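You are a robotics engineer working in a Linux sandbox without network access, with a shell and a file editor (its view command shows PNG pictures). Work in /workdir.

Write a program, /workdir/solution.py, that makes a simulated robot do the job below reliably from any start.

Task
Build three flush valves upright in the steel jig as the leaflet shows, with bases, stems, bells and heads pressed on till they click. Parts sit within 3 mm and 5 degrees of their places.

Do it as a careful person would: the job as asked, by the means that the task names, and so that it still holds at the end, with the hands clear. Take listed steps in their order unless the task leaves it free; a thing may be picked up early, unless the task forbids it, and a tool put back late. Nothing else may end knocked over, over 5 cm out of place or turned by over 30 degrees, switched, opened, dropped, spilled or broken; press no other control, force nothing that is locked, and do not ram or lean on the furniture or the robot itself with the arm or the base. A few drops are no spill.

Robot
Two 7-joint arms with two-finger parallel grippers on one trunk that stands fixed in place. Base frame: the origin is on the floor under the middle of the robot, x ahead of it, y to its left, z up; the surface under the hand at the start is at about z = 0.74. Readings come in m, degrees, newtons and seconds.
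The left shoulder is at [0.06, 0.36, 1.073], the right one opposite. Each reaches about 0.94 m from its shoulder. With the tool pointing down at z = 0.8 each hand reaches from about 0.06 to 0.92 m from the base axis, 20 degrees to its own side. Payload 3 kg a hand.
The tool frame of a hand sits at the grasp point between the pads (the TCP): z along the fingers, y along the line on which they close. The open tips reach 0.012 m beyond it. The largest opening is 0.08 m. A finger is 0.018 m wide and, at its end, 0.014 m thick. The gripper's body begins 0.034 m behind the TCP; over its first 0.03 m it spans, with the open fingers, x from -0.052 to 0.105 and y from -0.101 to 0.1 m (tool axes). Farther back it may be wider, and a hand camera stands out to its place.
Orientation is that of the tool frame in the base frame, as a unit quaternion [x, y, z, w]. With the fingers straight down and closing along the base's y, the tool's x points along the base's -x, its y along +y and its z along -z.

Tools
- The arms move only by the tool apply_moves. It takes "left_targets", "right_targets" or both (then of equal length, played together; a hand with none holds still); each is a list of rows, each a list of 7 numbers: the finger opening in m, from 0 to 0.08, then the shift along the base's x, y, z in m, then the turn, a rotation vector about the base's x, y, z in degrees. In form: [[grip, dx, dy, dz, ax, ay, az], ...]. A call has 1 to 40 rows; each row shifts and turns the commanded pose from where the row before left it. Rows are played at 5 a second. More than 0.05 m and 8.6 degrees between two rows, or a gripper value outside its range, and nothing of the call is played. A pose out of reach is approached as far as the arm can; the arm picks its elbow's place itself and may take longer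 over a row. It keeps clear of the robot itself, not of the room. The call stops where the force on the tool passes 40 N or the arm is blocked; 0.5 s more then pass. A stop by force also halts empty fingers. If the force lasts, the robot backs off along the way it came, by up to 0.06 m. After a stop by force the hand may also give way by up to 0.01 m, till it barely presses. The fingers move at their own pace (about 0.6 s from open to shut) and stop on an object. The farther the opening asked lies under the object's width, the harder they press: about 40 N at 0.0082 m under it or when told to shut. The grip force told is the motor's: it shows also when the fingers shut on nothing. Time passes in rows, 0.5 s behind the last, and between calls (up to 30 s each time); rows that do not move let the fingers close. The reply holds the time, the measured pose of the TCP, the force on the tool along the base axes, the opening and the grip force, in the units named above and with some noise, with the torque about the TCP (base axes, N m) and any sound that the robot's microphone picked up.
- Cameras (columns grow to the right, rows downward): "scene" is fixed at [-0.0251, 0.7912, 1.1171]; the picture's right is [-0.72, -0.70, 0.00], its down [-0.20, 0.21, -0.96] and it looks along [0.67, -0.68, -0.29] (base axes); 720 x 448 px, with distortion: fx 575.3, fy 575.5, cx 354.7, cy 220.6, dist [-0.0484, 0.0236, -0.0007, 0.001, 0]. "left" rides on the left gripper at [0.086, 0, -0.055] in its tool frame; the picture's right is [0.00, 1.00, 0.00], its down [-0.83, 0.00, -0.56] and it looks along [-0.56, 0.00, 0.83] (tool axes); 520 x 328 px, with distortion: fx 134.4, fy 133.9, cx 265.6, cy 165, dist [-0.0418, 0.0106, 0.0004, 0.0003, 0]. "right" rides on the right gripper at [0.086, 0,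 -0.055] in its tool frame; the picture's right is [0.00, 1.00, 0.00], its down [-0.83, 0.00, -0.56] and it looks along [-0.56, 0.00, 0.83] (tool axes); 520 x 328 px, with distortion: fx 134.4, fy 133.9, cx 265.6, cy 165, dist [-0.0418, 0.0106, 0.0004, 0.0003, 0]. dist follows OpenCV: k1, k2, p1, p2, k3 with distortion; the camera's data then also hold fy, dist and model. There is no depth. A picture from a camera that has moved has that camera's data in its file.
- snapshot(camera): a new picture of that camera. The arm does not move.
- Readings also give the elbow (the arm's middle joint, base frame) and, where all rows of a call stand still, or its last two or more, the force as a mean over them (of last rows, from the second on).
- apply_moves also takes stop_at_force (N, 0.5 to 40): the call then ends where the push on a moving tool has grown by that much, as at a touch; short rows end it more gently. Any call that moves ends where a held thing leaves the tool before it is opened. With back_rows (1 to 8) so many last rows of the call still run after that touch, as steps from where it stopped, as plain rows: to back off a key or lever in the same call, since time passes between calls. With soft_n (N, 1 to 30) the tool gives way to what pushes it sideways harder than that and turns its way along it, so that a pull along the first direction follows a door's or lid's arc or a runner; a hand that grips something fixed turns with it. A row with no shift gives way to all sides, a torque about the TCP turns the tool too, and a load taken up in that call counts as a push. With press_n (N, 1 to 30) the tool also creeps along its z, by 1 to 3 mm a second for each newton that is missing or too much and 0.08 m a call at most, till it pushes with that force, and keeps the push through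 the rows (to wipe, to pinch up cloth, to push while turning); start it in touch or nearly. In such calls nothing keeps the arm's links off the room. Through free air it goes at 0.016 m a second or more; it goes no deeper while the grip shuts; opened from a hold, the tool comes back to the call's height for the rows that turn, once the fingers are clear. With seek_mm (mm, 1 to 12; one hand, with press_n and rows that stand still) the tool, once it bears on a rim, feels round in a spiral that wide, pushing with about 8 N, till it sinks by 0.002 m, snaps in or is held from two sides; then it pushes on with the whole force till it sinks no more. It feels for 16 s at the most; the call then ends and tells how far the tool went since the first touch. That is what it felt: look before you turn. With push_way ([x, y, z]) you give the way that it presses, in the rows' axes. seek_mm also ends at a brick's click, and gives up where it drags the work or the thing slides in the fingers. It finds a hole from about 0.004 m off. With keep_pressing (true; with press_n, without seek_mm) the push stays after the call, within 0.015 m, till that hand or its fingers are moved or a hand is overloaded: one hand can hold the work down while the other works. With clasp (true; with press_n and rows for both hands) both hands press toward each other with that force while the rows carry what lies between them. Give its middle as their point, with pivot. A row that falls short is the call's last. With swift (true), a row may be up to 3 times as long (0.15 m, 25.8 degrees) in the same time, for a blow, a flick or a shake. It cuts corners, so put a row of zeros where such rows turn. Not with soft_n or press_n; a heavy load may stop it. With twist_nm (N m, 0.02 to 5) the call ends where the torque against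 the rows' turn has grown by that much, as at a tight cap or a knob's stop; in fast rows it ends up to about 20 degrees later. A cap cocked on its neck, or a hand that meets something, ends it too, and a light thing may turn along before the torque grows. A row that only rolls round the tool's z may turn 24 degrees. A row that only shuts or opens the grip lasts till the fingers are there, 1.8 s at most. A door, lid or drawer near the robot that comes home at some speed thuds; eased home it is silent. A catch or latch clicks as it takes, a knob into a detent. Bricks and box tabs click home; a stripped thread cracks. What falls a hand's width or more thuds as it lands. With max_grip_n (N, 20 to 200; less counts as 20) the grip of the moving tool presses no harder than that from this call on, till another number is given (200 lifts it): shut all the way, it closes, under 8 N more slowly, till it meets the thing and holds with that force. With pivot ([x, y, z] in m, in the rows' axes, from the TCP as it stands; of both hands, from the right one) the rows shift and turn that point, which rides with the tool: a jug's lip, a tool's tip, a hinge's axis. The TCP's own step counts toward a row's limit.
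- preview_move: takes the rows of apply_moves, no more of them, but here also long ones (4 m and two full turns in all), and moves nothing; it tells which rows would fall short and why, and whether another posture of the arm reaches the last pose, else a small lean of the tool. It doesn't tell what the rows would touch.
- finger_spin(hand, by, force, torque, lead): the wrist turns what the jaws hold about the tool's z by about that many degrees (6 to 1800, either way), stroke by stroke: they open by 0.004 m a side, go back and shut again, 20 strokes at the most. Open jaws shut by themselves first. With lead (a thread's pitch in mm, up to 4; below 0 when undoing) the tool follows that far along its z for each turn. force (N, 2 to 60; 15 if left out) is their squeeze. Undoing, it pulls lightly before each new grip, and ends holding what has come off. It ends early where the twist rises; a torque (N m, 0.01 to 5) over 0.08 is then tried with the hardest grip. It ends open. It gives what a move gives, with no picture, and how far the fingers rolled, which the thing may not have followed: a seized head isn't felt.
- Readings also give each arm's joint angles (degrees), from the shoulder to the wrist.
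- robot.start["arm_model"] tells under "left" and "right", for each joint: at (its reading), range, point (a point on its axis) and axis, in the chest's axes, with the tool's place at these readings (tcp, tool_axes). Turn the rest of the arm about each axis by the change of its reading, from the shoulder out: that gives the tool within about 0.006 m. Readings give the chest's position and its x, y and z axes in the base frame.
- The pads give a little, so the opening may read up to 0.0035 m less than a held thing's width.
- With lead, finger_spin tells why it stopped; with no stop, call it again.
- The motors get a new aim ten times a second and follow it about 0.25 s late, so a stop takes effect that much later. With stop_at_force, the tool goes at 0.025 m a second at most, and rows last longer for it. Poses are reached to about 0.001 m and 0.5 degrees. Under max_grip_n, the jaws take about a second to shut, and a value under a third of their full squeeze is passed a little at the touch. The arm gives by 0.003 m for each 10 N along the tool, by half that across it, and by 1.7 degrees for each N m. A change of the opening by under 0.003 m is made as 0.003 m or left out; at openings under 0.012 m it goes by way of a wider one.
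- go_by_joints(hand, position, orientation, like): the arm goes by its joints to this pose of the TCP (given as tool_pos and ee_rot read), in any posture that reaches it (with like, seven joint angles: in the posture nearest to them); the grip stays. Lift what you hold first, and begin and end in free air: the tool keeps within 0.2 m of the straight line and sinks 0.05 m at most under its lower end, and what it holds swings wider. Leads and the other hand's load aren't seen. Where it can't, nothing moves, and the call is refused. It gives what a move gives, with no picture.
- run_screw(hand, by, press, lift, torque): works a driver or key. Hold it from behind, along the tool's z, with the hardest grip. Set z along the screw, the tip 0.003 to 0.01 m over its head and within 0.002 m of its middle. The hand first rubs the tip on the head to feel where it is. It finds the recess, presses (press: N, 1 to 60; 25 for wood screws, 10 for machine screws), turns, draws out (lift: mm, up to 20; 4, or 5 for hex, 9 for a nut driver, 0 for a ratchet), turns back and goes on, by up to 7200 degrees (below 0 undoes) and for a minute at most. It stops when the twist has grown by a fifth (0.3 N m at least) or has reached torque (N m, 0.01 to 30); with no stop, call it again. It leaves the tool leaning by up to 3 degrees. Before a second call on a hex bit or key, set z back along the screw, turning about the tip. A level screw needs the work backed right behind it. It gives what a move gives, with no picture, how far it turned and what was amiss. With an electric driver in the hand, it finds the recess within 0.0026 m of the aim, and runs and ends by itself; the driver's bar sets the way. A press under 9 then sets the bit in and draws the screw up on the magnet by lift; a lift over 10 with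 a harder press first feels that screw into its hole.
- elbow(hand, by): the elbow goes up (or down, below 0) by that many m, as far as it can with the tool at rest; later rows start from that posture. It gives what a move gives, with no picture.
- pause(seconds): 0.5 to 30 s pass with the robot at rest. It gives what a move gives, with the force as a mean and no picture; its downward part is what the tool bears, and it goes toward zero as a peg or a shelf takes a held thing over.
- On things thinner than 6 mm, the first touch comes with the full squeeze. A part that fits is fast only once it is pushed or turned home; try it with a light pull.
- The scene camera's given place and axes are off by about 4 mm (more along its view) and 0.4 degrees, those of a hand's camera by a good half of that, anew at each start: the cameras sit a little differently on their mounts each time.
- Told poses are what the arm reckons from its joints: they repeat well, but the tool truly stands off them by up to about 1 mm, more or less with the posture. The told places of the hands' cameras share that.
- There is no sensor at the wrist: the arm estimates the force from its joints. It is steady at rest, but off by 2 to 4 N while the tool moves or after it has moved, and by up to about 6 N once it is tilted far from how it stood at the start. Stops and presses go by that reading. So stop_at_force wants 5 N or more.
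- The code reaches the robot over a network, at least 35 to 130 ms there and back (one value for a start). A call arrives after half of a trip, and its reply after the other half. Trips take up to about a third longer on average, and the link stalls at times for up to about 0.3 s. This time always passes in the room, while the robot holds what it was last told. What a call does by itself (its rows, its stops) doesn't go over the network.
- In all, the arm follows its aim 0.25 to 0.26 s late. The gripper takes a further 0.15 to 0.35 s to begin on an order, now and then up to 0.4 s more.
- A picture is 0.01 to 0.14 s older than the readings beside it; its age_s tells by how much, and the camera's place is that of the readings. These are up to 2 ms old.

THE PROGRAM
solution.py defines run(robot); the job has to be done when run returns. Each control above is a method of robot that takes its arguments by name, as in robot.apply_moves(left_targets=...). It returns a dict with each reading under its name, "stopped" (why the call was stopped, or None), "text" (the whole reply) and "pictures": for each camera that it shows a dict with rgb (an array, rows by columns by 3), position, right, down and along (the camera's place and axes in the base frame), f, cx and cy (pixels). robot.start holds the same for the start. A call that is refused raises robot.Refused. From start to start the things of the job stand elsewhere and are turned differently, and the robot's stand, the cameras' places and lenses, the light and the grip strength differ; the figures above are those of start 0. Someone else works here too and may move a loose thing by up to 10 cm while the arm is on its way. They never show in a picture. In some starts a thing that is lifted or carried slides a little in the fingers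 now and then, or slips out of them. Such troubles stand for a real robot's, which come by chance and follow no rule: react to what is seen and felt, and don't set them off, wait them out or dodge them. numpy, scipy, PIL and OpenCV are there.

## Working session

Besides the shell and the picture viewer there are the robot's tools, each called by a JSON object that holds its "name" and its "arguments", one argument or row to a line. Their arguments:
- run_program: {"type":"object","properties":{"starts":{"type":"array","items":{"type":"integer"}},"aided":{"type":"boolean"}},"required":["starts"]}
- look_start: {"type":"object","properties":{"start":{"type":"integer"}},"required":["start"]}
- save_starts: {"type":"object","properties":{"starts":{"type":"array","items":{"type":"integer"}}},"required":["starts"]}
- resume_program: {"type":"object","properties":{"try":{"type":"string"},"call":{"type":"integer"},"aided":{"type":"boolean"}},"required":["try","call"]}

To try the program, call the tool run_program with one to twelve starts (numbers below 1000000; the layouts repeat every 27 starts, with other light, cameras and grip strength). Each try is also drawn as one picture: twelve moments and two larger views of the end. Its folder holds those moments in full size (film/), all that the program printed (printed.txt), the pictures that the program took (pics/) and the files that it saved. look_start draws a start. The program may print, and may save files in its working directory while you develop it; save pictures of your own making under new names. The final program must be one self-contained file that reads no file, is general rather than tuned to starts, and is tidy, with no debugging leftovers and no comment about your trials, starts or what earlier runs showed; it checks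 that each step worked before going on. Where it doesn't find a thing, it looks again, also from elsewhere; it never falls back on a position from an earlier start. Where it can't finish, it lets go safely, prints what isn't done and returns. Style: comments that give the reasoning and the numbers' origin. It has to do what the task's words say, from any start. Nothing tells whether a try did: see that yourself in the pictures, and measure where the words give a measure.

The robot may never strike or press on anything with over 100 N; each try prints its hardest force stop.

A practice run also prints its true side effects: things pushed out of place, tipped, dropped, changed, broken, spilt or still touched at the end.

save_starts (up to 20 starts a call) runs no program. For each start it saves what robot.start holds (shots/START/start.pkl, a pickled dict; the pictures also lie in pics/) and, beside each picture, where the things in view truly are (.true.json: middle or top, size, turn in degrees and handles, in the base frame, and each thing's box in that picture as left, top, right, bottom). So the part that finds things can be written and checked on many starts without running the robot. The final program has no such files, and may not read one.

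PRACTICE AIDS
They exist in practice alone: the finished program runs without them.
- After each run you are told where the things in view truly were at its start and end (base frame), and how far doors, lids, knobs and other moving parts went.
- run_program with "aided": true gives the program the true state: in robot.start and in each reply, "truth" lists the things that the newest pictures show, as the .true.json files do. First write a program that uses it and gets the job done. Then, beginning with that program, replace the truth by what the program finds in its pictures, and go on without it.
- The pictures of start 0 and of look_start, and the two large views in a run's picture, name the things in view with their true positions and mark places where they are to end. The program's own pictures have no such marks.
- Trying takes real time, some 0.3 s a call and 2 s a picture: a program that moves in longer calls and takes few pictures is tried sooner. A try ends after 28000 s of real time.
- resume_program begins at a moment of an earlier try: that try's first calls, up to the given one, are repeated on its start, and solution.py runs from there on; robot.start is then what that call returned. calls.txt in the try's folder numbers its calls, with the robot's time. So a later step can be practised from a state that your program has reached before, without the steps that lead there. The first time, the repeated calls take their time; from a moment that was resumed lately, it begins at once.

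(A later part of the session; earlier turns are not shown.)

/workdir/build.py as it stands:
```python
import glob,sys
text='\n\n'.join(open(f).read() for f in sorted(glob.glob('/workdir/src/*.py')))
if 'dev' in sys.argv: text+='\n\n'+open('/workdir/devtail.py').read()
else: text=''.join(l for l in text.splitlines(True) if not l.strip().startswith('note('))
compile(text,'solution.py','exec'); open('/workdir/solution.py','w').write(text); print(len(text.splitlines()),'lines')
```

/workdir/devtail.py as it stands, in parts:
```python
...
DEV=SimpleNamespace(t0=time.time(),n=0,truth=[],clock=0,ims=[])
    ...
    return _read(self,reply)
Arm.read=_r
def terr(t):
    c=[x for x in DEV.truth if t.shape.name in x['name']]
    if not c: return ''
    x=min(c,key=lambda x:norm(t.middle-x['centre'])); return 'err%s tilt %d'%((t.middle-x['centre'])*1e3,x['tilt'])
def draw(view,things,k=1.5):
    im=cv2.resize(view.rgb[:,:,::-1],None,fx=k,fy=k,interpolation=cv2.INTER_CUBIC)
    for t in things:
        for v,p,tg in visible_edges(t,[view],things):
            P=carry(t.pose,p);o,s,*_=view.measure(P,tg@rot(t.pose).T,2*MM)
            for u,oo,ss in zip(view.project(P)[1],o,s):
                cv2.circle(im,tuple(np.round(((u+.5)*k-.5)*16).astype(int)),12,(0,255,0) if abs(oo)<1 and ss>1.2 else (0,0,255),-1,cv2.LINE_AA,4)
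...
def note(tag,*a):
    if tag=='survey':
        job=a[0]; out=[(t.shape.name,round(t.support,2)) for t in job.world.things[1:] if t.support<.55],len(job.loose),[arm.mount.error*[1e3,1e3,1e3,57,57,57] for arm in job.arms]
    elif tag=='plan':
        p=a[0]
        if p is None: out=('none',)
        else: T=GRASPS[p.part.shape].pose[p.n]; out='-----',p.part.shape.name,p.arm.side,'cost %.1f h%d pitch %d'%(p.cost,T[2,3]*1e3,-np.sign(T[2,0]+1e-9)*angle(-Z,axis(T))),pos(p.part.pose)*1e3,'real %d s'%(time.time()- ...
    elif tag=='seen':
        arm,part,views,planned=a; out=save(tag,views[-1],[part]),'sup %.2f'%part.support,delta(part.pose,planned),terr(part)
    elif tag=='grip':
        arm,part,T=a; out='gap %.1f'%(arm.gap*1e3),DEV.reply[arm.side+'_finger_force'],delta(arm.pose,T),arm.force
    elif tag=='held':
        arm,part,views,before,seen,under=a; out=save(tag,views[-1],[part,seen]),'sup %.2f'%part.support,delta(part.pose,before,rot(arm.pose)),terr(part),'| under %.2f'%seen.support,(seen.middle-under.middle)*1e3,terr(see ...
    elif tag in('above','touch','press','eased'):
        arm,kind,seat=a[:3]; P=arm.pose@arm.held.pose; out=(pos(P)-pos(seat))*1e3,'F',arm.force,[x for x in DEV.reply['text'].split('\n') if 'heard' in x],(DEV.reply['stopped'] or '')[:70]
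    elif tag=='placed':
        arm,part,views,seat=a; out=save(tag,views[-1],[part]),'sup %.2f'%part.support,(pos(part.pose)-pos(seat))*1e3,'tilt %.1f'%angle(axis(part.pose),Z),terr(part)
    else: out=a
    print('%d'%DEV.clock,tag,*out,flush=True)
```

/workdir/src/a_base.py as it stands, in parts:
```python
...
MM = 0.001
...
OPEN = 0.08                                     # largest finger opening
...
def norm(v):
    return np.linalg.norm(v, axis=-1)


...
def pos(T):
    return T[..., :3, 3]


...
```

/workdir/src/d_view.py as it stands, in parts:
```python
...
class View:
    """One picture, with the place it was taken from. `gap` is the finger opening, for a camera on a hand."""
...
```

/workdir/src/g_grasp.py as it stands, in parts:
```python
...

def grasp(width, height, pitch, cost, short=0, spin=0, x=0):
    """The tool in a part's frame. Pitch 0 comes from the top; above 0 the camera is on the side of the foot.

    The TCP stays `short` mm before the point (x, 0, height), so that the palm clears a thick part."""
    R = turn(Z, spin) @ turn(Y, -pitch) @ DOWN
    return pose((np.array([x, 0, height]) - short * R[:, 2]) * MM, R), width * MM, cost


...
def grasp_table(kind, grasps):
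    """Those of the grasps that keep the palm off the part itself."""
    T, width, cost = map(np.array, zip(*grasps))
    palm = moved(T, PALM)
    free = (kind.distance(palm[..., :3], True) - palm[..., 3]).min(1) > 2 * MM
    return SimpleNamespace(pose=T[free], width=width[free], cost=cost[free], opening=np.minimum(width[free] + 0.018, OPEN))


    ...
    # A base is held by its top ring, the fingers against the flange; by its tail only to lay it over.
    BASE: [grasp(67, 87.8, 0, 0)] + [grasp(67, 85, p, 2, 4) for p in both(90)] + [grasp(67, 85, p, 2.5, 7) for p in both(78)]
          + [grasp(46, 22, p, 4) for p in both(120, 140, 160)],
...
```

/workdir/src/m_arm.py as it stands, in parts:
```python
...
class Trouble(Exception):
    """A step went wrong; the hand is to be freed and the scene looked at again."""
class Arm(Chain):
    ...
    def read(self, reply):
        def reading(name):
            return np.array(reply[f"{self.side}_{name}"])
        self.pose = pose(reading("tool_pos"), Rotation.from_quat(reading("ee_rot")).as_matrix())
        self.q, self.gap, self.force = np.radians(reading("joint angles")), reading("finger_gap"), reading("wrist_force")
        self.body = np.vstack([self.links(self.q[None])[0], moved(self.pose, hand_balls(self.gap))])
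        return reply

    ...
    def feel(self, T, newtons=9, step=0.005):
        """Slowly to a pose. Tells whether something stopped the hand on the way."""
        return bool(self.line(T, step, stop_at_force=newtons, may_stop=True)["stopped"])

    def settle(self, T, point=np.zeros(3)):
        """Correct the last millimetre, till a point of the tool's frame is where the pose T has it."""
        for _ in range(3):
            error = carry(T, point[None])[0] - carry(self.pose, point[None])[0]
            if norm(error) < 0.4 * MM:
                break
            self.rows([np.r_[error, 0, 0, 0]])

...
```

```bash
cd /workdir; cat src/m_arm.py src/p_job.py
```

```text
# ---------------------------------------------------------------- moving an arm

class Trouble(Exception):
    """A step went wrong; the hand is to be freed and the scene looked at again."""


class Arm(Chain):
    """One arm: its readings, its camera and its moves."""

    def __init__(self, robot, side):
        super().__init__(robot.start["arm_model"][side], np.array(robot.start["chest position"]))
        self.robot, self.side, self.sign = robot, side, 1 if side == "left" else -1
        self.mount = Mount(2.5, 0.3)
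        self.grip, self.held = OPEN, None       # the opening asked for; the held part's shape and pose in the tool's frame
        self.read(robot.start)
        self.park = pose([0.3, 0.62 * self.sign, 1.16], DOWN)
        q, reached = self.postures(self.park[None], 12)
        self.home = min(q[reached], key=self.strain)

    def read(self, reply):
        def reading(name):
            return np.array(reply[f"{self.side}_{name}"])
        self.pose = pose(reading("tool_pos"), Rotation.from_quat(reading("ee_rot")).as_matrix())
        self.q, self.gap, self.force = np.radians(reading("joint angles")), reading("finger_gap"), reading("wrist_force")
        self.body = np.vstack([self.links(self.q[None])[0], moved(self.pose, hand_balls(self.gap))])
        return reply

    def bounds(self):
        middle = self.body[:, :3].mean(0)
        return middle, (norm(self.body[:, :3] - middle) + self.body[:, 3]).max()

    def distance(self, points, reach):
        return (cdist(points, self.body[:, :3]) - self.body[:, 3]).min(1)

    def load(self):
        """Balls of the hand and of what it holds, in the tool's frame."""
        hand = hand_balls(self.gap)
        return np.vstack([hand, moved(self.held.pose, self.held.shape.skin)]) if self.held else hand

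    def call(self, control, may_stop=False, **arguments):
        try:
            reply = self.read(control(**arguments))
        except self.robot.Refused as refusal:
            raise Trouble(f"move refused: {refusal}") from None
        stopped = reply["stopped"]
        if stopped and "left the tool" in stopped:
            self.held = None
            raise Trouble("the part slipped out")
        if stopped and not may_stop:
            raise Trouble(f"move stopped: {stopped}")
        return reply

    def rows(self, rows, **options):
        rows = [[float(self.grip), *map(float, row)] for row in rows]
        return self.call(self.robot.apply_moves, **{f"{self.side}_targets": rows}, **options)

    def line(self, T, step=0.02, **options):
        """Straight to a pose, `step` metres a row."""
        shift, turning = pos(T) - pos(self.pose), np.degrees(rotvec(rot(T) @ rot(self.pose).T))
        count = int(np.clip(np.ceil(max(norm(shift) / step, norm(turning) / 5)), 1, 40))
        return self.rows([np.r_[shift, turning] / count] * count, **options)

    def feel(self, T, newtons=9, step=0.005):
        """Slowly to a pose. Tells whether something stopped the hand on the way."""
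        return bool(self.line(T, step, stop_at_force=newtons, may_stop=True)["stopped"])

    def settle(self, T, point=np.zeros(3)):
        """Correct the last millimetre, till a point of the tool's frame is where the pose T has it."""
        for _ in range(3):
            error = carry(T, point[None])[0] - carry(self.pose, point[None])[0]
            if norm(error) < 0.4 * MM:
                break
            self.rows([np.r_[error, 0, 0, 0]])

    def fingers(self, opening):
        self.grip = float(np.clip(opening, 0, OPEN))
        self.rows(np.zeros((2, 6)))

    def hop(self, goal, T=None):
        """One move by joints; split where it would stray or sink more than the robot allows."""
        line = self.forward(np.linspace(self.q, goal, 21))[0]
        p = pos(line)
        if norm(p - np.linspace(p[0], p[-1], 21)).max() > 0.13 or p[:, 2].min() < p[[0, -1], 2].min() - 0.03:
            self.hop((self.q + goal) / 2)
        T = line[-1] if T is None else T
        self.call(self.robot.go_by_joints, hand=self.side, position=pos(T).tolist(),
                  orientation=Rotation.from_matrix(rot(T)).as_quat().tolist(), like=np.degrees(goal).tolist())

    def travel(self, world, goal, T):
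        """Through free air to the tool pose T in the posture `goal`."""
        stops = route(self, world, self.q, goal, self.load())
        if stops is None:
            raise Trouble("no free way for the arm")
        for q in stops[:-1]:
            self.hop(q)
        self.hop(goal, T)

    def look(self):
        reply = self.read(self.robot.snapshot(camera=self.side))
        return View(reply["pictures"][self.side], self.mount, self.gap)
# ---------------------------------------------------------------- the job

# For each kind, in mm: height of its foot above the bench when home, how far above that it is let go (the fingers
# reach no deeper), where on the way down it first meets its seat, and the squeeze (rubber is held lightly).
SEATS = {WASHER: (58, 7, 7, 3), BASE: (15.5, 0, 50, 20), SEAL: (70, 35, 35, 3), STEM: (69, 0, 6, 20), BELL: (91, 0, 218, 20), HEAD: (279.5, 0, 29, 20)}
CLICKING = (BASE, STEM, BELL, HEAD)

# Survey poses: x and y from the jig, yaw of the hand. Differing yaws let the fit tell a camera's own error from the scene.
SURVEY = {"right": [(-0.2, -0.35, 0), (0, -0.55, 0), (0.15, -0.52, 90), (0.22, -0.33, 90), (0.22, -0.33, 170), (-0.05, -0.3, 60), (0.02, -0.32, 0),
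                    (0.2, -0.42, 0), (0.15, -0.25, -60), (-0.1, -0.15, -90), (0.02, -0.1, 0)],
          "left": [(-0.08, 0.34, 0), (0.1, 0.34, 0), (0.05, 0.25, -90), (0.05, 0.2, 30), (-0.05, 0.05, 0)]}
FURNITURE = {"right": [(RIGHT_MAT, (-0.018, -0.32)), (LEAFLET, (0.165, 0)), (TRAY, (0.222, -0.66))], "left": [(LEFT_MAT, (-0.016, 0.32))]}


class Job:
    def __init__(self, robot):
        self.robot, self.world = robot, World()
        self.arms = self.world.arms = [Arm(robot, "left"), Arm(robot, "right")]
        self.loose, self.built, self.views = [], {}, []

    # ------------------------------------------------------------ looking

    def use(self, arm):
        """Park the other arm."""
        for other in self.arms:
            if other is not arm and norm(pos(other.pose) - pos(other.park)) > 0.02:
                other.travel(self.world, other.home, other.park)

    def look_from(self, arm, point, yaw, height=1.05):
        """A picture from above a point, or from as near as the arm gets. None if it can't get there."""
        reach = (point - arm.points[0]) * [1, 1, 0]
        point = (arm.points[0] + reach * min(1, 0.76 / norm(reach))) * [1, 1, 0]
        T = pose(point + np.outer(height + np.arange(4) * 0.035, Z), turn(Z, yaw) @ DOWN)
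        for T in T[self.world.clearance(moved(T, arm.load()), arm) > FREE_AIR]:
            q, reached = arm.postures(T[None], 10)
            q = q[reached][self.world.clearance(arm.links(q[reached]), arm) > FREE_AIR]
            for q in sorted(q, key=lambda q: arm.strain(q) + 0.4 * np.abs(q - arm.q).max())[:2]:
                if route(arm, self.world, arm.q, q, arm.load()):
                    arm.travel(self.world, q, T)
                    return arm.look()
        return None

    def survey(self):
        """Find the jig, the furniture and all parts, and learn how the hands' cameras sit."""
        world, start = self.world, self.robot.start
        views = [View(start["pictures"][arm.side], arm.mount, arm.gap) for arm in self.arms] + [View(start["pictures"]["scene"], Mount(5, 0.45))]
        for arm in self.arms:
            arm.line(shifted(arm.pose, (1.12 - pos(arm.pose)[2]) * Z))
        self.jig = find_furniture(JIG, (0.64, -0.04), 0.2, [0], views)
        middle = pos(self.jig.pose)
        world.things.append(self.jig)
        world.wall = middle[0] + 0.46
        for arm in self.arms:
            world.floor = 1.01                  # nothing is known yet: stay above the leaflet and a standing stem
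            self.use(arm)
            views = [view for x, y, yaw in SURVEY[arm.side] if (view := self.look_from(arm, middle + [x, y, 0], yaw))]
            world.floor = TABLE
            fit([self.jig], views, (), (6, 4, 3), STANDING, [arm.mount])
            for shape, at in FURNITURE[arm.side]:
                world.things.append(find_furniture(shape, middle[:2] + at, 0.05, [-4, 0, 4], nearest(views, middle + [*at, 0], 5), world.things))
            spots = self.spots(middle + [0.1, 0.35 * arm.sign, 0], 0.45)
            parts = []
            for kind in (BASE, SEAL, WASHER) if arm.side == "left" else (BELL, STEM, HEAD):
                parts += find_parts(kind, 3, spots, views, world.things + parts)
            world.things += parts
            self.loose += parts
            arm.views, arm.parts = views, parts
        world.things.append(Thing(CLOTH, next(t.pose for t in world.things if t.shape is TRAY)))
        for arm in self.arms[::-1]:
            self.use(arm)
            arm.views += [view for yaw in (-90, 10, 60) if (view := self.look_from(arm, middle + [0, 0.02 * arm.sign, 0], yaw * arm.sign, 0.91))]
        things = [self.jig] + self.loose
        fit(things, [v for arm in self.arms for v in arm.views], world.things, (4, 3, 2, 2), [STANDING] + [FREE] * len(self.loose), [arm.mount for arm in self.arms], 2)
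        self.views = [v for arm in self.arms for v in arm.views]

    def spots(self, centre, half):
        """Grid points on the bench, which reaches 0.24 m before the jig and 0.8 m to its sides."""
        spots = grid(centre, half, 0.007)
        x, y, _ = (spots - pos(self.jig.pose)).T
        return spots[(x > -0.25) & (x < 0.45) & (np.abs(y) < 0.8)]

    # ------------------------------------------------------------ taking and placing

    def seat(self, kind, socket):
        """Where a part belongs, with a head's loop pointing right along the jig."""
        return self.jig.pose @ pose(np.array([0, socket, SEATS[kind][0]]) * MM, turn(Z, -90))

    def take(self, plan):
        arm, part, pick = plan.arm, plan.part, plan.pick
        self.use(arm)
        arm.fingers(plan.opening)
        arm.travel(self.world, pick.empty.q, pick.empty.poses[-1])
        planned, views = part.pose, []
        resting = doubt_of((8, 8, 1), (1, 1, 8))
        stops = pick.empty.poses[:0:-1]
        for T in stops + [shifted(pick.pose, 0.04 * unit(pos(stops[-1]) - pos(pick.pose)))]:
            if views:
                arm.line(part.pose @ inv(planned) @ T)
            views.append(arm.look())
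            part.pose = planned
            fit([part], views, self.world.things, (6, 4, 3, 2), resting)
            note("seen", arm, part, views, planned)
            if part.support < 0.35 or apart(part.shape, part.pose, planned) > 0.008:
                part.pose = planned
                raise Trouble(f"the {part.shape.name} is not where it was")
        T = part.pose @ inv(planned) @ pick.pose
        arm.feel(T)
        if norm(pos(arm.pose) - pos(T)) > 0.004:
            raise Trouble("the fingers met something")
        arm.settle(T)
        arm.fingers(plan.width - SEATS[part.shape][3] * MM)
        arm.rows(np.zeros((2, 6)))
        note("grip", arm, part, T)
        if abs(arm.gap - plan.width + MM) > 0.004:
            raise Trouble(f"the fingers did not close on the {part.shape.name}")
        grip = inv(arm.pose) @ part.pose
        self.world.things.remove(part)
        self.loose.remove(part)
        arm.held = Thing(part.shape, grip)
        for T in pick.loaded.poses[1:]:
            arm.line(shifted(T, pos(part.pose) - pos(planned)), 0.012)

    def aim(self, arm, goal):
        """The tool pose that brings the held part to the goal; a round part keeps its spin."""
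        part = arm.pose @ arm.held.pose
        if arm.held.shape.round:
            goal = pose(pos(goal), frame(axis(goal), axis(part, 0)))
        return goal @ inv(arm.held.pose)

    def measure(self, arm, socket):
        """See how the part sits in the fingers, and where the socket's topmost part stands in the same picture."""
        view = arm.look()
        part = Thing(arm.held.shape, arm.pose @ arm.held.pose)
        before = part.pose
        fit([part], [view], self.world.things, (5, 4, 3, 2, 2), doubt_of((4, 0.7, 4), (1, 4, 1), rot(arm.pose)))
        arm.held.pose = inv(arm.pose) @ part.pose
        under = self.built.get(({SEAL: BASE, STEM: BASE, BELL: STEM, HEAD: STEM}.get(part.shape), socket), self.jig)
        seen = Thing(under.shape, under.pose)
        fit([seen], [view], self.world.without(under).things + [part], (3, 2, 2), doubt_of((1.5, 1.5, 0.1), (0.01, 0.01, 0.1)))
        note("held", arm, part, [view], before, seen, under)
        return seen

    def put(self, plan, socket):
        arm, place, kind = plan.arm, plan.place, plan.part.shape
        _, lift, entry, _ = np.array(SEATS[kind]) * MM
        arm.travel(self.world, place.loaded.q, place.loaded.poses[-1])
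        under = self.measure(arm, socket)
        seat = self.seat(kind, socket)
        at = carry(under.pose, np.array([[0, socket * MM * (under.shape is JIG), under.shape.high[2]]]))[0]
        seat = pose([*at[:2], pos(seat)[2]], rot(seat))
        T = self.aim(arm, seat)
        arm.line(shifted(T, (pos(arm.pose) - pos(T)) * Z))
        above = shifted(T, (entry + 0.005) * Z)
        arm.line(above, 0.01)
        arm.settle(above, pos(arm.held.pose))
        rest = arm.force
        note("above", arm, kind, seat)
        arm.feel(shifted(arm.pose, (pos(T)[2] - 0.003 - pos(arm.pose)[2]) * Z), 8, 0.005 if entry > 0.04 else 0.002)
        note("touch", arm, kind, seat)
        if kind in CLICKING:
            reply = arm.line(shifted(arm.pose, -0.03 * Z), 0.0012, stop_at_force=33, may_stop=True)
            note("press", arm, kind, seat, reply)
        for _ in range(3):
            push = (arm.force - rest)[2]
            if push < 4:
                break
            arm.rows([[0, 0, push * 0.4 * MM, 0, 0, 0]])
        note("eased", arm, kind, seat)
        shift = pos(arm.pose) - pos(place.pose)
        arm.held = None
        arm.fingers(plan.opening)
        part = Thing(kind, seat)
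        for T in place.empty.poses[1:]:
            arm.line(shifted(T, shift), 0.015)
        view = arm.look()
        fit([part], [view], self.world.things, (4, 3, 2), doubt_of((3, 3, 1), (2, 2, 8)))
        note("placed", arm, part, [view], seat)
        self.built[kind, socket] = part
        self.world.things.append(part)

    def direct(self, kind, goal, parts):
        """The best plan that takes one of these parts straight to the goal."""
        best = None
        for arm in self.arms:
            world = self.world.without()
            world.arms = []
            places = holds(arm, world.without(*parts), kind, goal)
            for part in parts if len(places.cost) else ():
                around = world.without(part)
                best = plan_move(arm, around, part, goal, holds(arm, around, kind, part.pose), places, best.cost if best else np.inf) or best
        return best

    def build(self):
        for kind in KINDS:
            for socket in SOCKETS[::-1] if kind in (WASHER, BASE, SEAL) else SOCKETS:
                goal = shifted(self.seat(kind, socket), SEATS[kind][1] * MM * Z)
                plan = self.direct(kind, goal, [part for part in self.loose if part.shape is kind])
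                note("plan", plan)
                self.take(plan)
                self.put(plan, socket)


def run(robot):
    job = Job(robot)
    job.survey()
    note("survey", job)
    job.build()
```

```bash
cd /workdir; python - <<'E'
import re
s=open('src/m_arm.py').read()
s=s.replace('''        reply = self.read(self.robot.snapshot(camera=self.side))
        return View(reply["pictures"][self.side], self.mount, self.gap)''','''        return View(self.robot.snapshot(camera=self.side)["pictures"][self.side], self.mount, self.gap)''')
open('src/m_arm.py','w').write(s)
s=open('devtail.py').read()
s=s.replace('''Arm.read=_r
''','''Arm.read=_r
_run=run
def run(robot):
    snap=robot.snapshot
    def s(**k):
        r=snap(**k); t=r.get('truth')
        if t: DEV.truth=t['things'] if isinstance(t,dict) else t
        return r
    robot.snapshot=s
    _run(robot)
''')
open('devtail.py','w').write(s)
E
python build.py dev
```

```text
1352 lines
```

{"name": "run_program", "arguments": {
  "starts": [21],
  "aided": true
}}

```text
start 21: the program crashed; ended at 212 s after 141 calls; force stops 0; side effects: fv base2 is still touched; picture: runs/025_start21/film.png
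truly, at the start (base frame, m): outlet washer middle [0.467, 0.327, 0.759], turned -90.0 degrees; disc seal middle [0.569, 0.327, 0.76], turned -90.0 degrees; outlet washer middle [0.467, 0.23, 0.759], turned -90.0 degrees; disc seal middle [0.569, 0.23, 0.76], turned -90.0 degrees; outlet washer middle [0.467, 0.133, 0.759], turned -90.0 degrees; disc seal middle [0.569, 0.133, 0.76], turned -90.0 degrees; outlet base middle [0.675, 0.327, 0.787], turned -90.0 degrees; overflow stem middle [0.681, -0.313, 0.866], turned -90.0 degrees; valve bell middle [0.443, -0.259, 0.779], turned -116.0 degrees; lifting head middle [0.455, -0.139, 0.754], turned 130.0 degrees; outlet base middle [0.675, 0.23, 0.787], turned -65.0 degrees; overflow stem middle [0.758, -0.382, 0.765], turned -167.0 degrees; valve bell middle [0.522, -0.409, 0.782], turned 83.0 degrees; lifting head middle [0.405, -0.397, 0.76], turned 158.0 degrees; outlet base middle [0.675, 0.133, 0.787], turned -40.0 degrees; overflow stem middle [0.681, -0.507, 0.866], turned -90.0 degrees
truly, at the end (base frame, m): outlet washer middle [0.59, 0.021, 0.801], turned -171.0 degrees; disc seal middle [0.569, 0.327, 0.76], turned -90.0 degrees; outlet washer middle [0.59, -0.2, 0.801], turned -120.0 degrees; disc seal middle [0.569, 0.23, 0.76], turned -90.0 degrees; outlet washer middle [0.59, -0.089, 0.801], turned -87.0 degrees; disc seal middle [0.569, 0.133, 0.76], turned -90.0 degrees; outlet base middle [0.675, 0.327, 0.787], turned -90.0 degrees; overflow stem middle [0.681, -0.313, 0.866], turned -90.0 degrees; valve bell middle [0.443, -0.259, 0.779], turned -116.0 degrees; lifting head middle [0.455, -0.139, 0.754], turned 130.0 degrees; outlet base middle [0.675, 0.232, 0.788], turned -56.0 degrees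; overflow stem middle [0.758, -0.382, 0.765], turned -167.0 degrees; valve bell middle [0.522, -0.409, 0.782], turned 83.0 degrees; lifting head middle [0.405, -0.397, 0.76], turned 158.0 degrees; outlet base middle [0.675, 0.133, 0.787], turned -40.0 degrees; overflow stem middle [0.681, -0.507, 0.866], turned -90.0 degrees
 left cost 0.5 h13 pitch 0 [466.7 133.3 755.5] real 142 s
145 seen #5 sup 0.68 [ 0.6 -0.9 -0.1  0.2  0.1 -0. ] err[ 0.3 -0.5 -0.9] tilt 0
147 seen #6 sup 0.75 [ 0.7 -1.  -0.1  0.5  0.1 -0. ] err[ 0.4 -0.7 -0.9] tilt 0
155 grip gap 63.4 11.2 [ 0.1  0.1 -0.  -0.1  0.1  0.3] [-1.2 -1.2  1. ]
160 held #7 sup 0.70 [ 0.3  0.  -0.3 -0.1 -0.1  0. ] err[ 0.9 -0.7 -0.5] tilt 1 | under 0.76 [ 0.1  0.1 -0. ] 
165 above [ 0.8  0.1 12.6] F [-2.3  0.2  1.6] [] 
167 touch [ 0.7 -0.2  2.5] F [-2.5 -0.2  2.6] [] stopped in row 8 (left hand): the force on the tool changed by as much
167 eased [ 0.7 -0.2  2.5] F [-2.5 -0.2  2.6] [] stopped in row 8 (left hand): the force on the tool changed by as much
170 placed #8 sup 0.66 [0.3 0.3 0.1] tilt 0.3 err[ 0.3 -0.3 -0.2] tilt 0
170 plan ----- washer left cost 0.5 h13 pitch 0 [466.5 327.3 755.6] real 180 s
177 seen #9 sup 0.70 [ 1.  -0.4  0.1  0.  -0.1 -0. ] err[ 0.6 -0.1 -0.5] tilt 0
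178 seen #10 sup 0.79 [ 0.9 -0.1  0.3 -0.  -0.2 -0. ] err[ 0.4  0.1 -0.4] tilt 0
186 grip gap 63.0 7.6 [0.1 0.1 0.8 0.  0.1 0.1] [-3.2 -2.  -2. ]
192 held #11 sup 0.75 [-0.2 -0.2 -0.2 -0.  -0.6  0. ] err[-0.5  0.1  0.3] tilt 1 | under 0.71 [-0.3  0.  -0. ] 
194 above [-0.1 -0.2 12.2] F [-2.3  1.2 -0.1] [] 
196 touch [0.2 0.  1.6] F [-1.8  1.4  0.4] [] stopped in row 8 (left hand): the force on the tool changed by as much
196 eased [0.2 0.  1.6] F [-1.8  1.4  0.4] [] stopped in row 8 (left hand): the force on the tool changed by as much
199 placed #12 sup 0.68 [-0.2  0.1  0.1] tilt 0.2 err[-0.5 -0.5 -0.2] tilt 0
199 plan ----- base left cost 0.5 h87 pitch 0 [674.2 229.4 746.4] real 210 s
203 seen #13 sup 0.68 [ 0.4  0.3 -0.5  0.4 -0.  -0. ] err[-0.3 -0.1  0.7] tilt 0
204 seen #14 sup 0.71 [ 0.5  0.4 -0.9  0.5 -0.1 -0. ] err[-0.2 -0.1  0.3] tilt 0
212 grip gap 75.4 38.6 [-0.6 -0.1 -0.2  0.3 -0.1  0.3] [-1.  0.  0.]
Traceback (most recent call last):
  File "solution.py", line 1318, in run
    _run(robot)
    ~~~~^^^^^^^
  File "solution.py", line 1297, in run
    job.build()
    ~~~~~~~~~^^
  File "solution.py", line 1289, in build
    self.take(plan)
    ~~~~~~~~~^^^^^^
  File "solution.py", line 1205, in take
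    raise Trouble(f"the fingers did not close on the {part.shape.name}")
<run_path>.Trouble: the fingers did not close on the base
```

```bash
cd /workdir; cat runs/025_start21/printed.txt | head -16; ls runs/025_start21; head -c 2500 runs/025_start21/calls.txt; cat mont.py
```

```text
101 survey [('left mat', np.float64(0.39)), ('right mat', np.float64(0.4)), ('tray', np.float64(0.39)), ('cloth', 0.0)] 18 [array([ 1.4, -1.2, -1.5,  0.1, -0. , -0. ]), array([ 1. , -0.1, -0.2,  0.1,  0.2,  0.1])]
101 plan ----- washer right cost 0.5 h13 pitch 0 [466.5 230.3 755.5] real 108 s
115 seen #1 sup 0.60 [-1.5  0.5 -0.1 -0.1 -0.  -0. ] err[-2.   0.8 -0.8] tilt 0
117 seen #2 sup 0.68 [-1.5  0.2  0.1 -0.1  0.1 -0. ] err[-2.   0.6 -0.7] tilt 0
122 grip gap 63.0 8.3 [ 0.1 -0.3  0.1 -0.1  0.4  0.1] [1.2 1.6 1.4]
126 held #3 sup 0.55 [ 0.3  0.2 -0.8  0.1 -0.7 -0. ] err[-0.2  1.   0.1] tilt 1 | under 0.66 [-0.7  0.2  0. ] 
131 above [ 0.4  0.9 11.5] F [1.5 0.  2.8] [] 
133 touch [0.9 0.7 2.6] F [0.7 0.8 2.5] [] stopped in row 8 (right hand): the force on the tool changed by as muc
133 eased [0.9 0.7 2.6] F [0.7 0.8 2.5] [] stopped in row 8 (right hand): the force on the tool changed by as muc
136 placed #4 sup 0.54 [-0.  -0.3  0. ] tilt 0.2 err[-0.9  0.2 -0.2] tilt 0
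136 plan ----- washer left cost 0.5 h13 pitch 0 [466.7 133.3 755.5] real 142 s
145 seen #5 sup 0.68 [ 0.6 -0.9 -0.1  0.2  0.1 -0. ] err[ 0.3 -0.5 -0.9] tilt 0
147 seen #6 sup 0.75 [ 0.7 -1.  -0.1  0.5  0.1 -0. ] err[ 0.4 -0.7 -0.9] tilt 0
155 grip gap 63.4 11.2 [ 0.1  0.1 -0.  -0.1  0.1  0.3] [-1.2 -1.2  1. ]
160 held #7 sup 0.70 [ 0.3  0.  -0.3 -0.1 -0.1  0. ] err[ 0.9 -0.7 -0.5] tilt 1 | under 0.76 [ 0.1  0.1 -0. ] 
165 above [ 0.8  0.1 12.6] F [-2.3  0.2  1.6] [] 
calls.txt
d001_seen.jpg
d002_seen.jpg
d003_held.jpg
d004_placed.jpg
d005_seen.jpg
d006_seen.jpg
d007_held.jpg
d008_placed.jpg
d009_seen.jpg
d010_seen.jpg
d011_held.jpg
d012_placed.jpg
d013_seen.jpg
d014_seen.jpg
film
film.png
pics
printed.txt
solution.py
1 2.5 s apply_moves
2 3.5 s apply_moves
3 6.1 s go_by_joints
4 8.0 s go_by_joints
5 8.1 s snapshot
6 10.0 s go_by_joints
7 10.0 s snapshot
8 12.7 s go_by_joints
9 12.8 s snapshot
10 16.6 s go_by_joints
11 16.7 s snapshot
12 18.6 s go_by_joints
13 18.7 s snapshot
14 26.5 s go_by_joints
15 28.5 s go_by_joints
16 30.1 s go_by_joints
17 30.2 s snapshot
18 32.7 s go_by_joints
19 33.6 s go_by_joints
20 33.7 s snapshot
21 36.3 s go_by_joints
22 36.3 s snapshot
23 38.7 s go_by_joints
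24 40.6 s go_by_joints
25 40.6 s snapshot
26 43.3 s go_by_joints
27 43.4 s snapshot
28 46.6 s go_by_joints
29 46.6 s snapshot
30 49.0 s go_by_joints
31 49.0 s snapshot
32 52.2 s go_by_joints
33 52.2 s snapshot
34 54.8 s go_by_joints
35 54.9 s snapshot
36 57.2 s go_by_joints
37 57.3 s snapshot
38 59.9 s go_by_joints
39 60.0 s snapshot
40 82.5 s go_by_joints
41 82.6 s snapshot
42 85.6 s go_by_joints
43 85.7 s snapshot
44 87.5 s go_by_joints
45 87.5 s snapshot
46 91.3 s go_by_joints
47 94.0 s go_by_joints
48 96.1 s go_by_joints
49 96.2 s snapshot
50 97.9 s go_by_joints
51 99.6 s go_by_joints
52 99.7 s snapshot
53 101.6 s go_by_joints
54 101.7 s snapshot
55 106.5 s go_by_joints
56 109.7 s go_by_joints
57 110.7 s apply_moves
58 113.5 s go_by_joints
59 115.5 s go_by_joints
60 115.6 s snapshot
61 117.2 s apply_moves
62 117.3 s snapshot
63 119.6 s apply_moves
64 121.0 s apply_moves
65 122.0 s apply_moves
66 122.9 s apply_moves
67 123.7 s apply_moves
68 125.8 s go_by_joints
69 126.8 s go_by_joints
70 126.8 s snapshot
71 127.7 s apply_moves
72 128.9 s apply_moves
73 129.7 s apply_moves
74 130.5 s apply_moves
75 131.3 s apply_moves
76 133.7 s apply_moves
77 135.1 s apply_moves
78 136.7 s apply_moves
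79 136.8 s snapshot
80 138.3 s go_by_joints
81 141.0 s go_by_joints
82 142.0 s apply_moves
83 143.6 s go_by_joints
84 145.9 s go_by_joints
85 145.9 s snapshot
86 147.1 s apply_moves
87 147.2 s snapshot
88 150.4 s apply_moves
89 151.2 s apply_moves
90 151.9 s apply_moves
91 152.7 s apply_moves
92 154.1 s apply_moves
93 155.1 s apply_moves
94 156.1 s apply_moves
95 157.1 s apply_moves
96 158.2 s go_by_joints
97 160.5 s go_by_joints
98 160.6 s snapshot
99 161.4 s apply_moves
100 162.6 s apply_moves
101 163.4 s apply_moves
102 164.2 s apply_moves
103 165.0 s apply_moves
104 167.3 s apply_moves
105 168.9 s apply_moves
106 170.5 s apply_moves
107 170.6 s snapshot
108 171.8 s apply_moves
109 175.3 s go_by_joints
110 177.1 s go_by_joints
111 177.1 s snapshot
112 178.0 s apply_moves
113 178.1 s snapshot
114 1import sys,glob,cv2,numpy as np,os
def mont(files,out,crop=(130,0,400,230),k=2.,cols=3,rot=True):
    ims=[]
    for f in files:
        im=cv2.imread(f)
        if crop: im=im[crop[1]:crop[3],crop[0]:crop[2]]
        if rot: im=im[::-1,::-1]
        im=cv2.resize(im,None,fx=k,fy=k,interpolation=cv2.INTER_CUBIC)
        cv2.putText(im,os.path.basename(f)[:-4],(3,14),0,.5,(0,255,255),1); ims.append(im)
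    while len(ims)%cols: ims.append(ims[0]*0)
    cv2.imwrite(out,np.vstack([np.hstack(ims[i:i+cols]) for i in range(0,len(ims),cols)]))
```

```bash
cd /workdir; cat > dm.py <<'E'
# usage: dm.py RUN n1 n2 ...   -> v/a.png  (montage of overlay pictures)
import sys,glob,cv2,numpy as np,os
run=glob.glob('runs/%03d_start%s'%(int(sys.argv[1].split(':')[0]),sys.argv[1].split(':')[1] if ':' in sys.argv[1] else '*'))[0]
args=sys.argv[2:]; full='f' in args; args=[a for a in args if a!='f']
ims=[]
for n in args:
    f=glob.glob(run+'/d%03d_*.jpg'%int(n))[0]; im=cv2.imread(f)
    if not full: im=im[:400,190:610]
    cv2.putText(im,os.path.basename(f)[:-4],(3,14),0,.5,(0,255,255),1); ims.append(im)
cols=min(len(ims),2 if full else 3)
while len(ims)%cols: ims.append(ims[0]*0)
cv2.imwrite('v/a.png',np.vstack([np.hstack(ims[i:i+cols]) for i in range(0,len(ims),cols)]))
E
python dm.py 25 1 2 3 4 7 14
```

```text
(no output)
```

View /workdir/v/a.png

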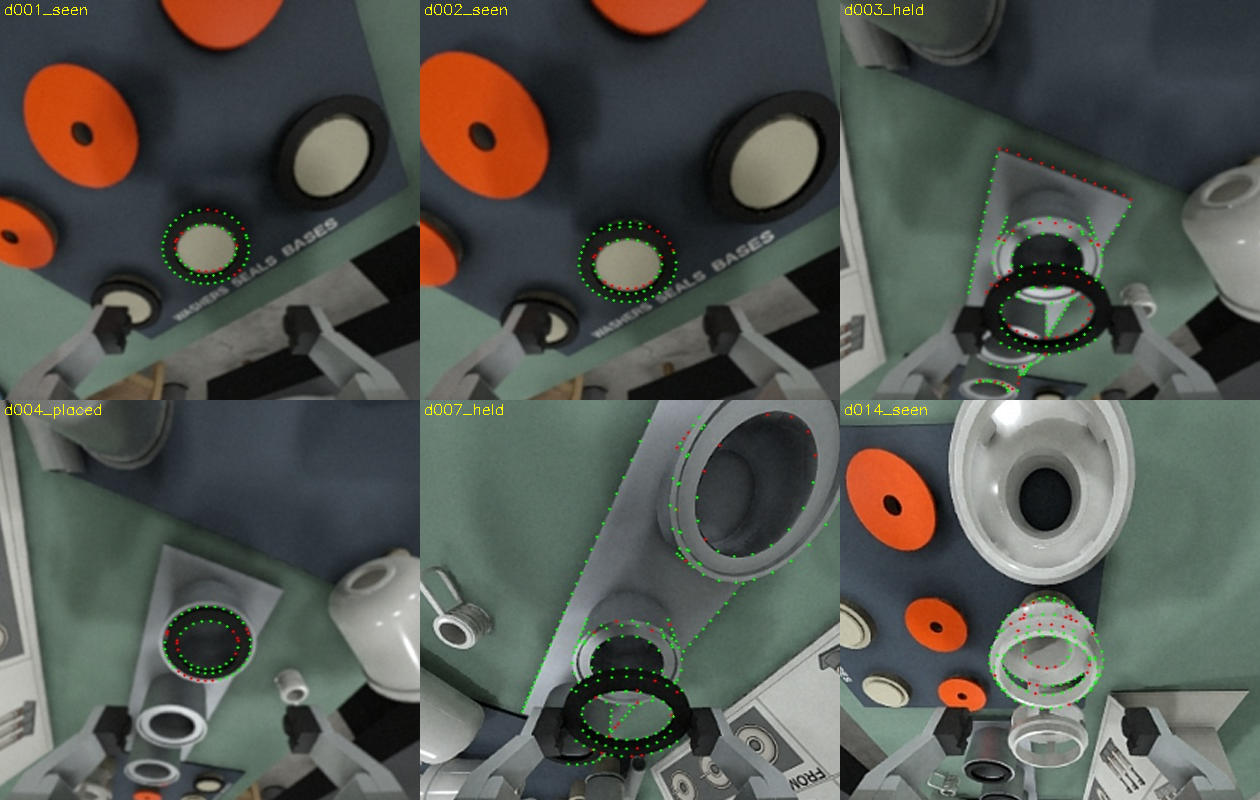

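```bash
cd /workdir; python - <<'E'
s=open('src/g_grasp.py').read()
s=s.replace("def grasp(width, height, pitch, cost, short=0, spin=0, x=0):","def grasp(width, height, pitch, cost, short=0, spin=0, x=0, play=18):")
s=s.replace("* MM, R), width * MM, cost","* MM, R), width * MM, cost, min((width + play) * MM, OPEN)")
s=s.replace("T, width, cost = map(np.array, zip(*grasps))","T, width, cost, opening = map(np.array, zip(*grasps))")
s=s.replace("opening=np.minimum(width[free] + 0.018, OPEN))","opening=opening[free])")
s=s.replace("[grasp(67, 87.8, 0, 0)]","[grasp(67, 86.5, 0, 0, play=7)]")
open('src/g_grasp.py','w').write(s)
s=open('src/p_job.py').read()
s=s.replace('''        arm.feel(T)
        if norm(pos(arm.pose) - pos(T)) > 0.004:
            raise Trouble("the fingers met something")
        arm.settle(T)
''','''        touched = arm.feel(T, 7)
        if norm(pos(arm.pose) - pos(T)) > 0.004:
            raise Trouble("the fingers met something")
        if not touched:
            arm.settle(T)
''')
open('src/p_job.py','w').write(s)
s=open('devtail.py').read()
s=s.replace("round(t.support,2)","round(float(t.support),2)")
s=s.replace("(DEV.reply['stopped'] or '')[:70]","'STOP' if DEV.reply['stopped'] else ''")
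s=s.replace("    _run(robot)\n","""    try: _run(robot)
    except Exception:
        import traceback; print(traceback.format_exc()[-600:])
    open('log.txt','w').write('\\n'.join(DEV.log))
""")
s=s.replace("ims=[])","log=[])")
s=s.replace("    print('%d'%DEV.clock,tag,*out,flush=True)","    DEV.log.append(' '.join(map(str,('%d'%DEV.clock,tag,*out))))")
open('devtail.py','w').write(s)
E
python build.py dev
```

```text
1356 lines
```

{"name": "run_program", "arguments": {
  "starts": [21],
  "aided": true
}}

```text
start 21: the program ran to its end; ended at 732 s after 532 calls; force stops 0; side effects: none; picture: runs/026_start21/film.png
truly, at the start (base frame, m): outlet washer middle [0.467, 0.327, 0.759], turned -90.0 degrees; disc seal middle [0.569, 0.327, 0.76], turned -90.0 degrees; outlet washer middle [0.467, 0.23, 0.759], turned -90.0 degrees; disc seal middle [0.569, 0.23, 0.76], turned -90.0 degrees; outlet washer middle [0.467, 0.133, 0.759], turned -90.0 degrees; disc seal middle [0.569, 0.133, 0.76], turned -90.0 degrees; outlet base middle [0.675, 0.327, 0.787], turned -90.0 degrees; overflow stem middle [0.681, -0.313, 0.866], turned -90.0 degrees; valve bell middle [0.443, -0.259, 0.779], turned -116.0 degrees; lifting head middle [0.455, -0.139, 0.754], turned 130.0 degrees; outlet base middle [0.675, 0.23, 0.787], turned -65.0 degrees; overflow stem middle [0.758, -0.382, 0.765], turned -167.0 degrees; valve bell middle [0.522, -0.409, 0.782], turned 83.0 degrees; lifting head middle [0.405, -0.397, 0.76], turned 158.0 degrees; outlet base middle [0.675, 0.133, 0.787], turned -40.0 degrees; overflow stem middle [0.681, -0.507, 0.866], turned -90.0 degrees
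truly, at the end (base frame, m): outlet washer middle [0.589, -0.09, 0.801], turned -135.0 degrees; disc seal middle [0.589, 0.02, 0.812], turned -126.0 degrees; outlet washer middle [0.589, -0.2, 0.801], turned -118.0 degrees; disc seal middle [0.589, -0.09, 0.812], turned -83.0 degrees; outlet washer middle [0.59, 0.021, 0.801], turned -125.0 degrees; disc seal middle [0.589, -0.2, 0.812], turned -108.0 degrees; outlet base middle [0.589, -0.09, 0.797], turned -168.0 degrees; overflow stem middle [0.589, -0.09, 0.928], turned -82.0 degrees; valve bell middle [0.59, 0.021, 0.89], turned 82.0 degrees; lifting head middle [0.589, -0.106, 1.034], turned -90.0 degrees; outlet base middle [0.589, -0.2, 0.797], turned -103.0 degrees; overflow stem middle [0.589, -0.2, 0.928], turned -82.0 degrees; valve bell middle [0.589, -0.2, 0.89], turned -86.0 degrees; lifting head middle [0.589, -0.216, 1.034], turned -90.0 degrees; outlet base middle [0.59, 0.021, 0.797], turned -106.0 degrees; overflow stem middle [0.589, 0.02, 0.928], turned -19.0 degrees
```

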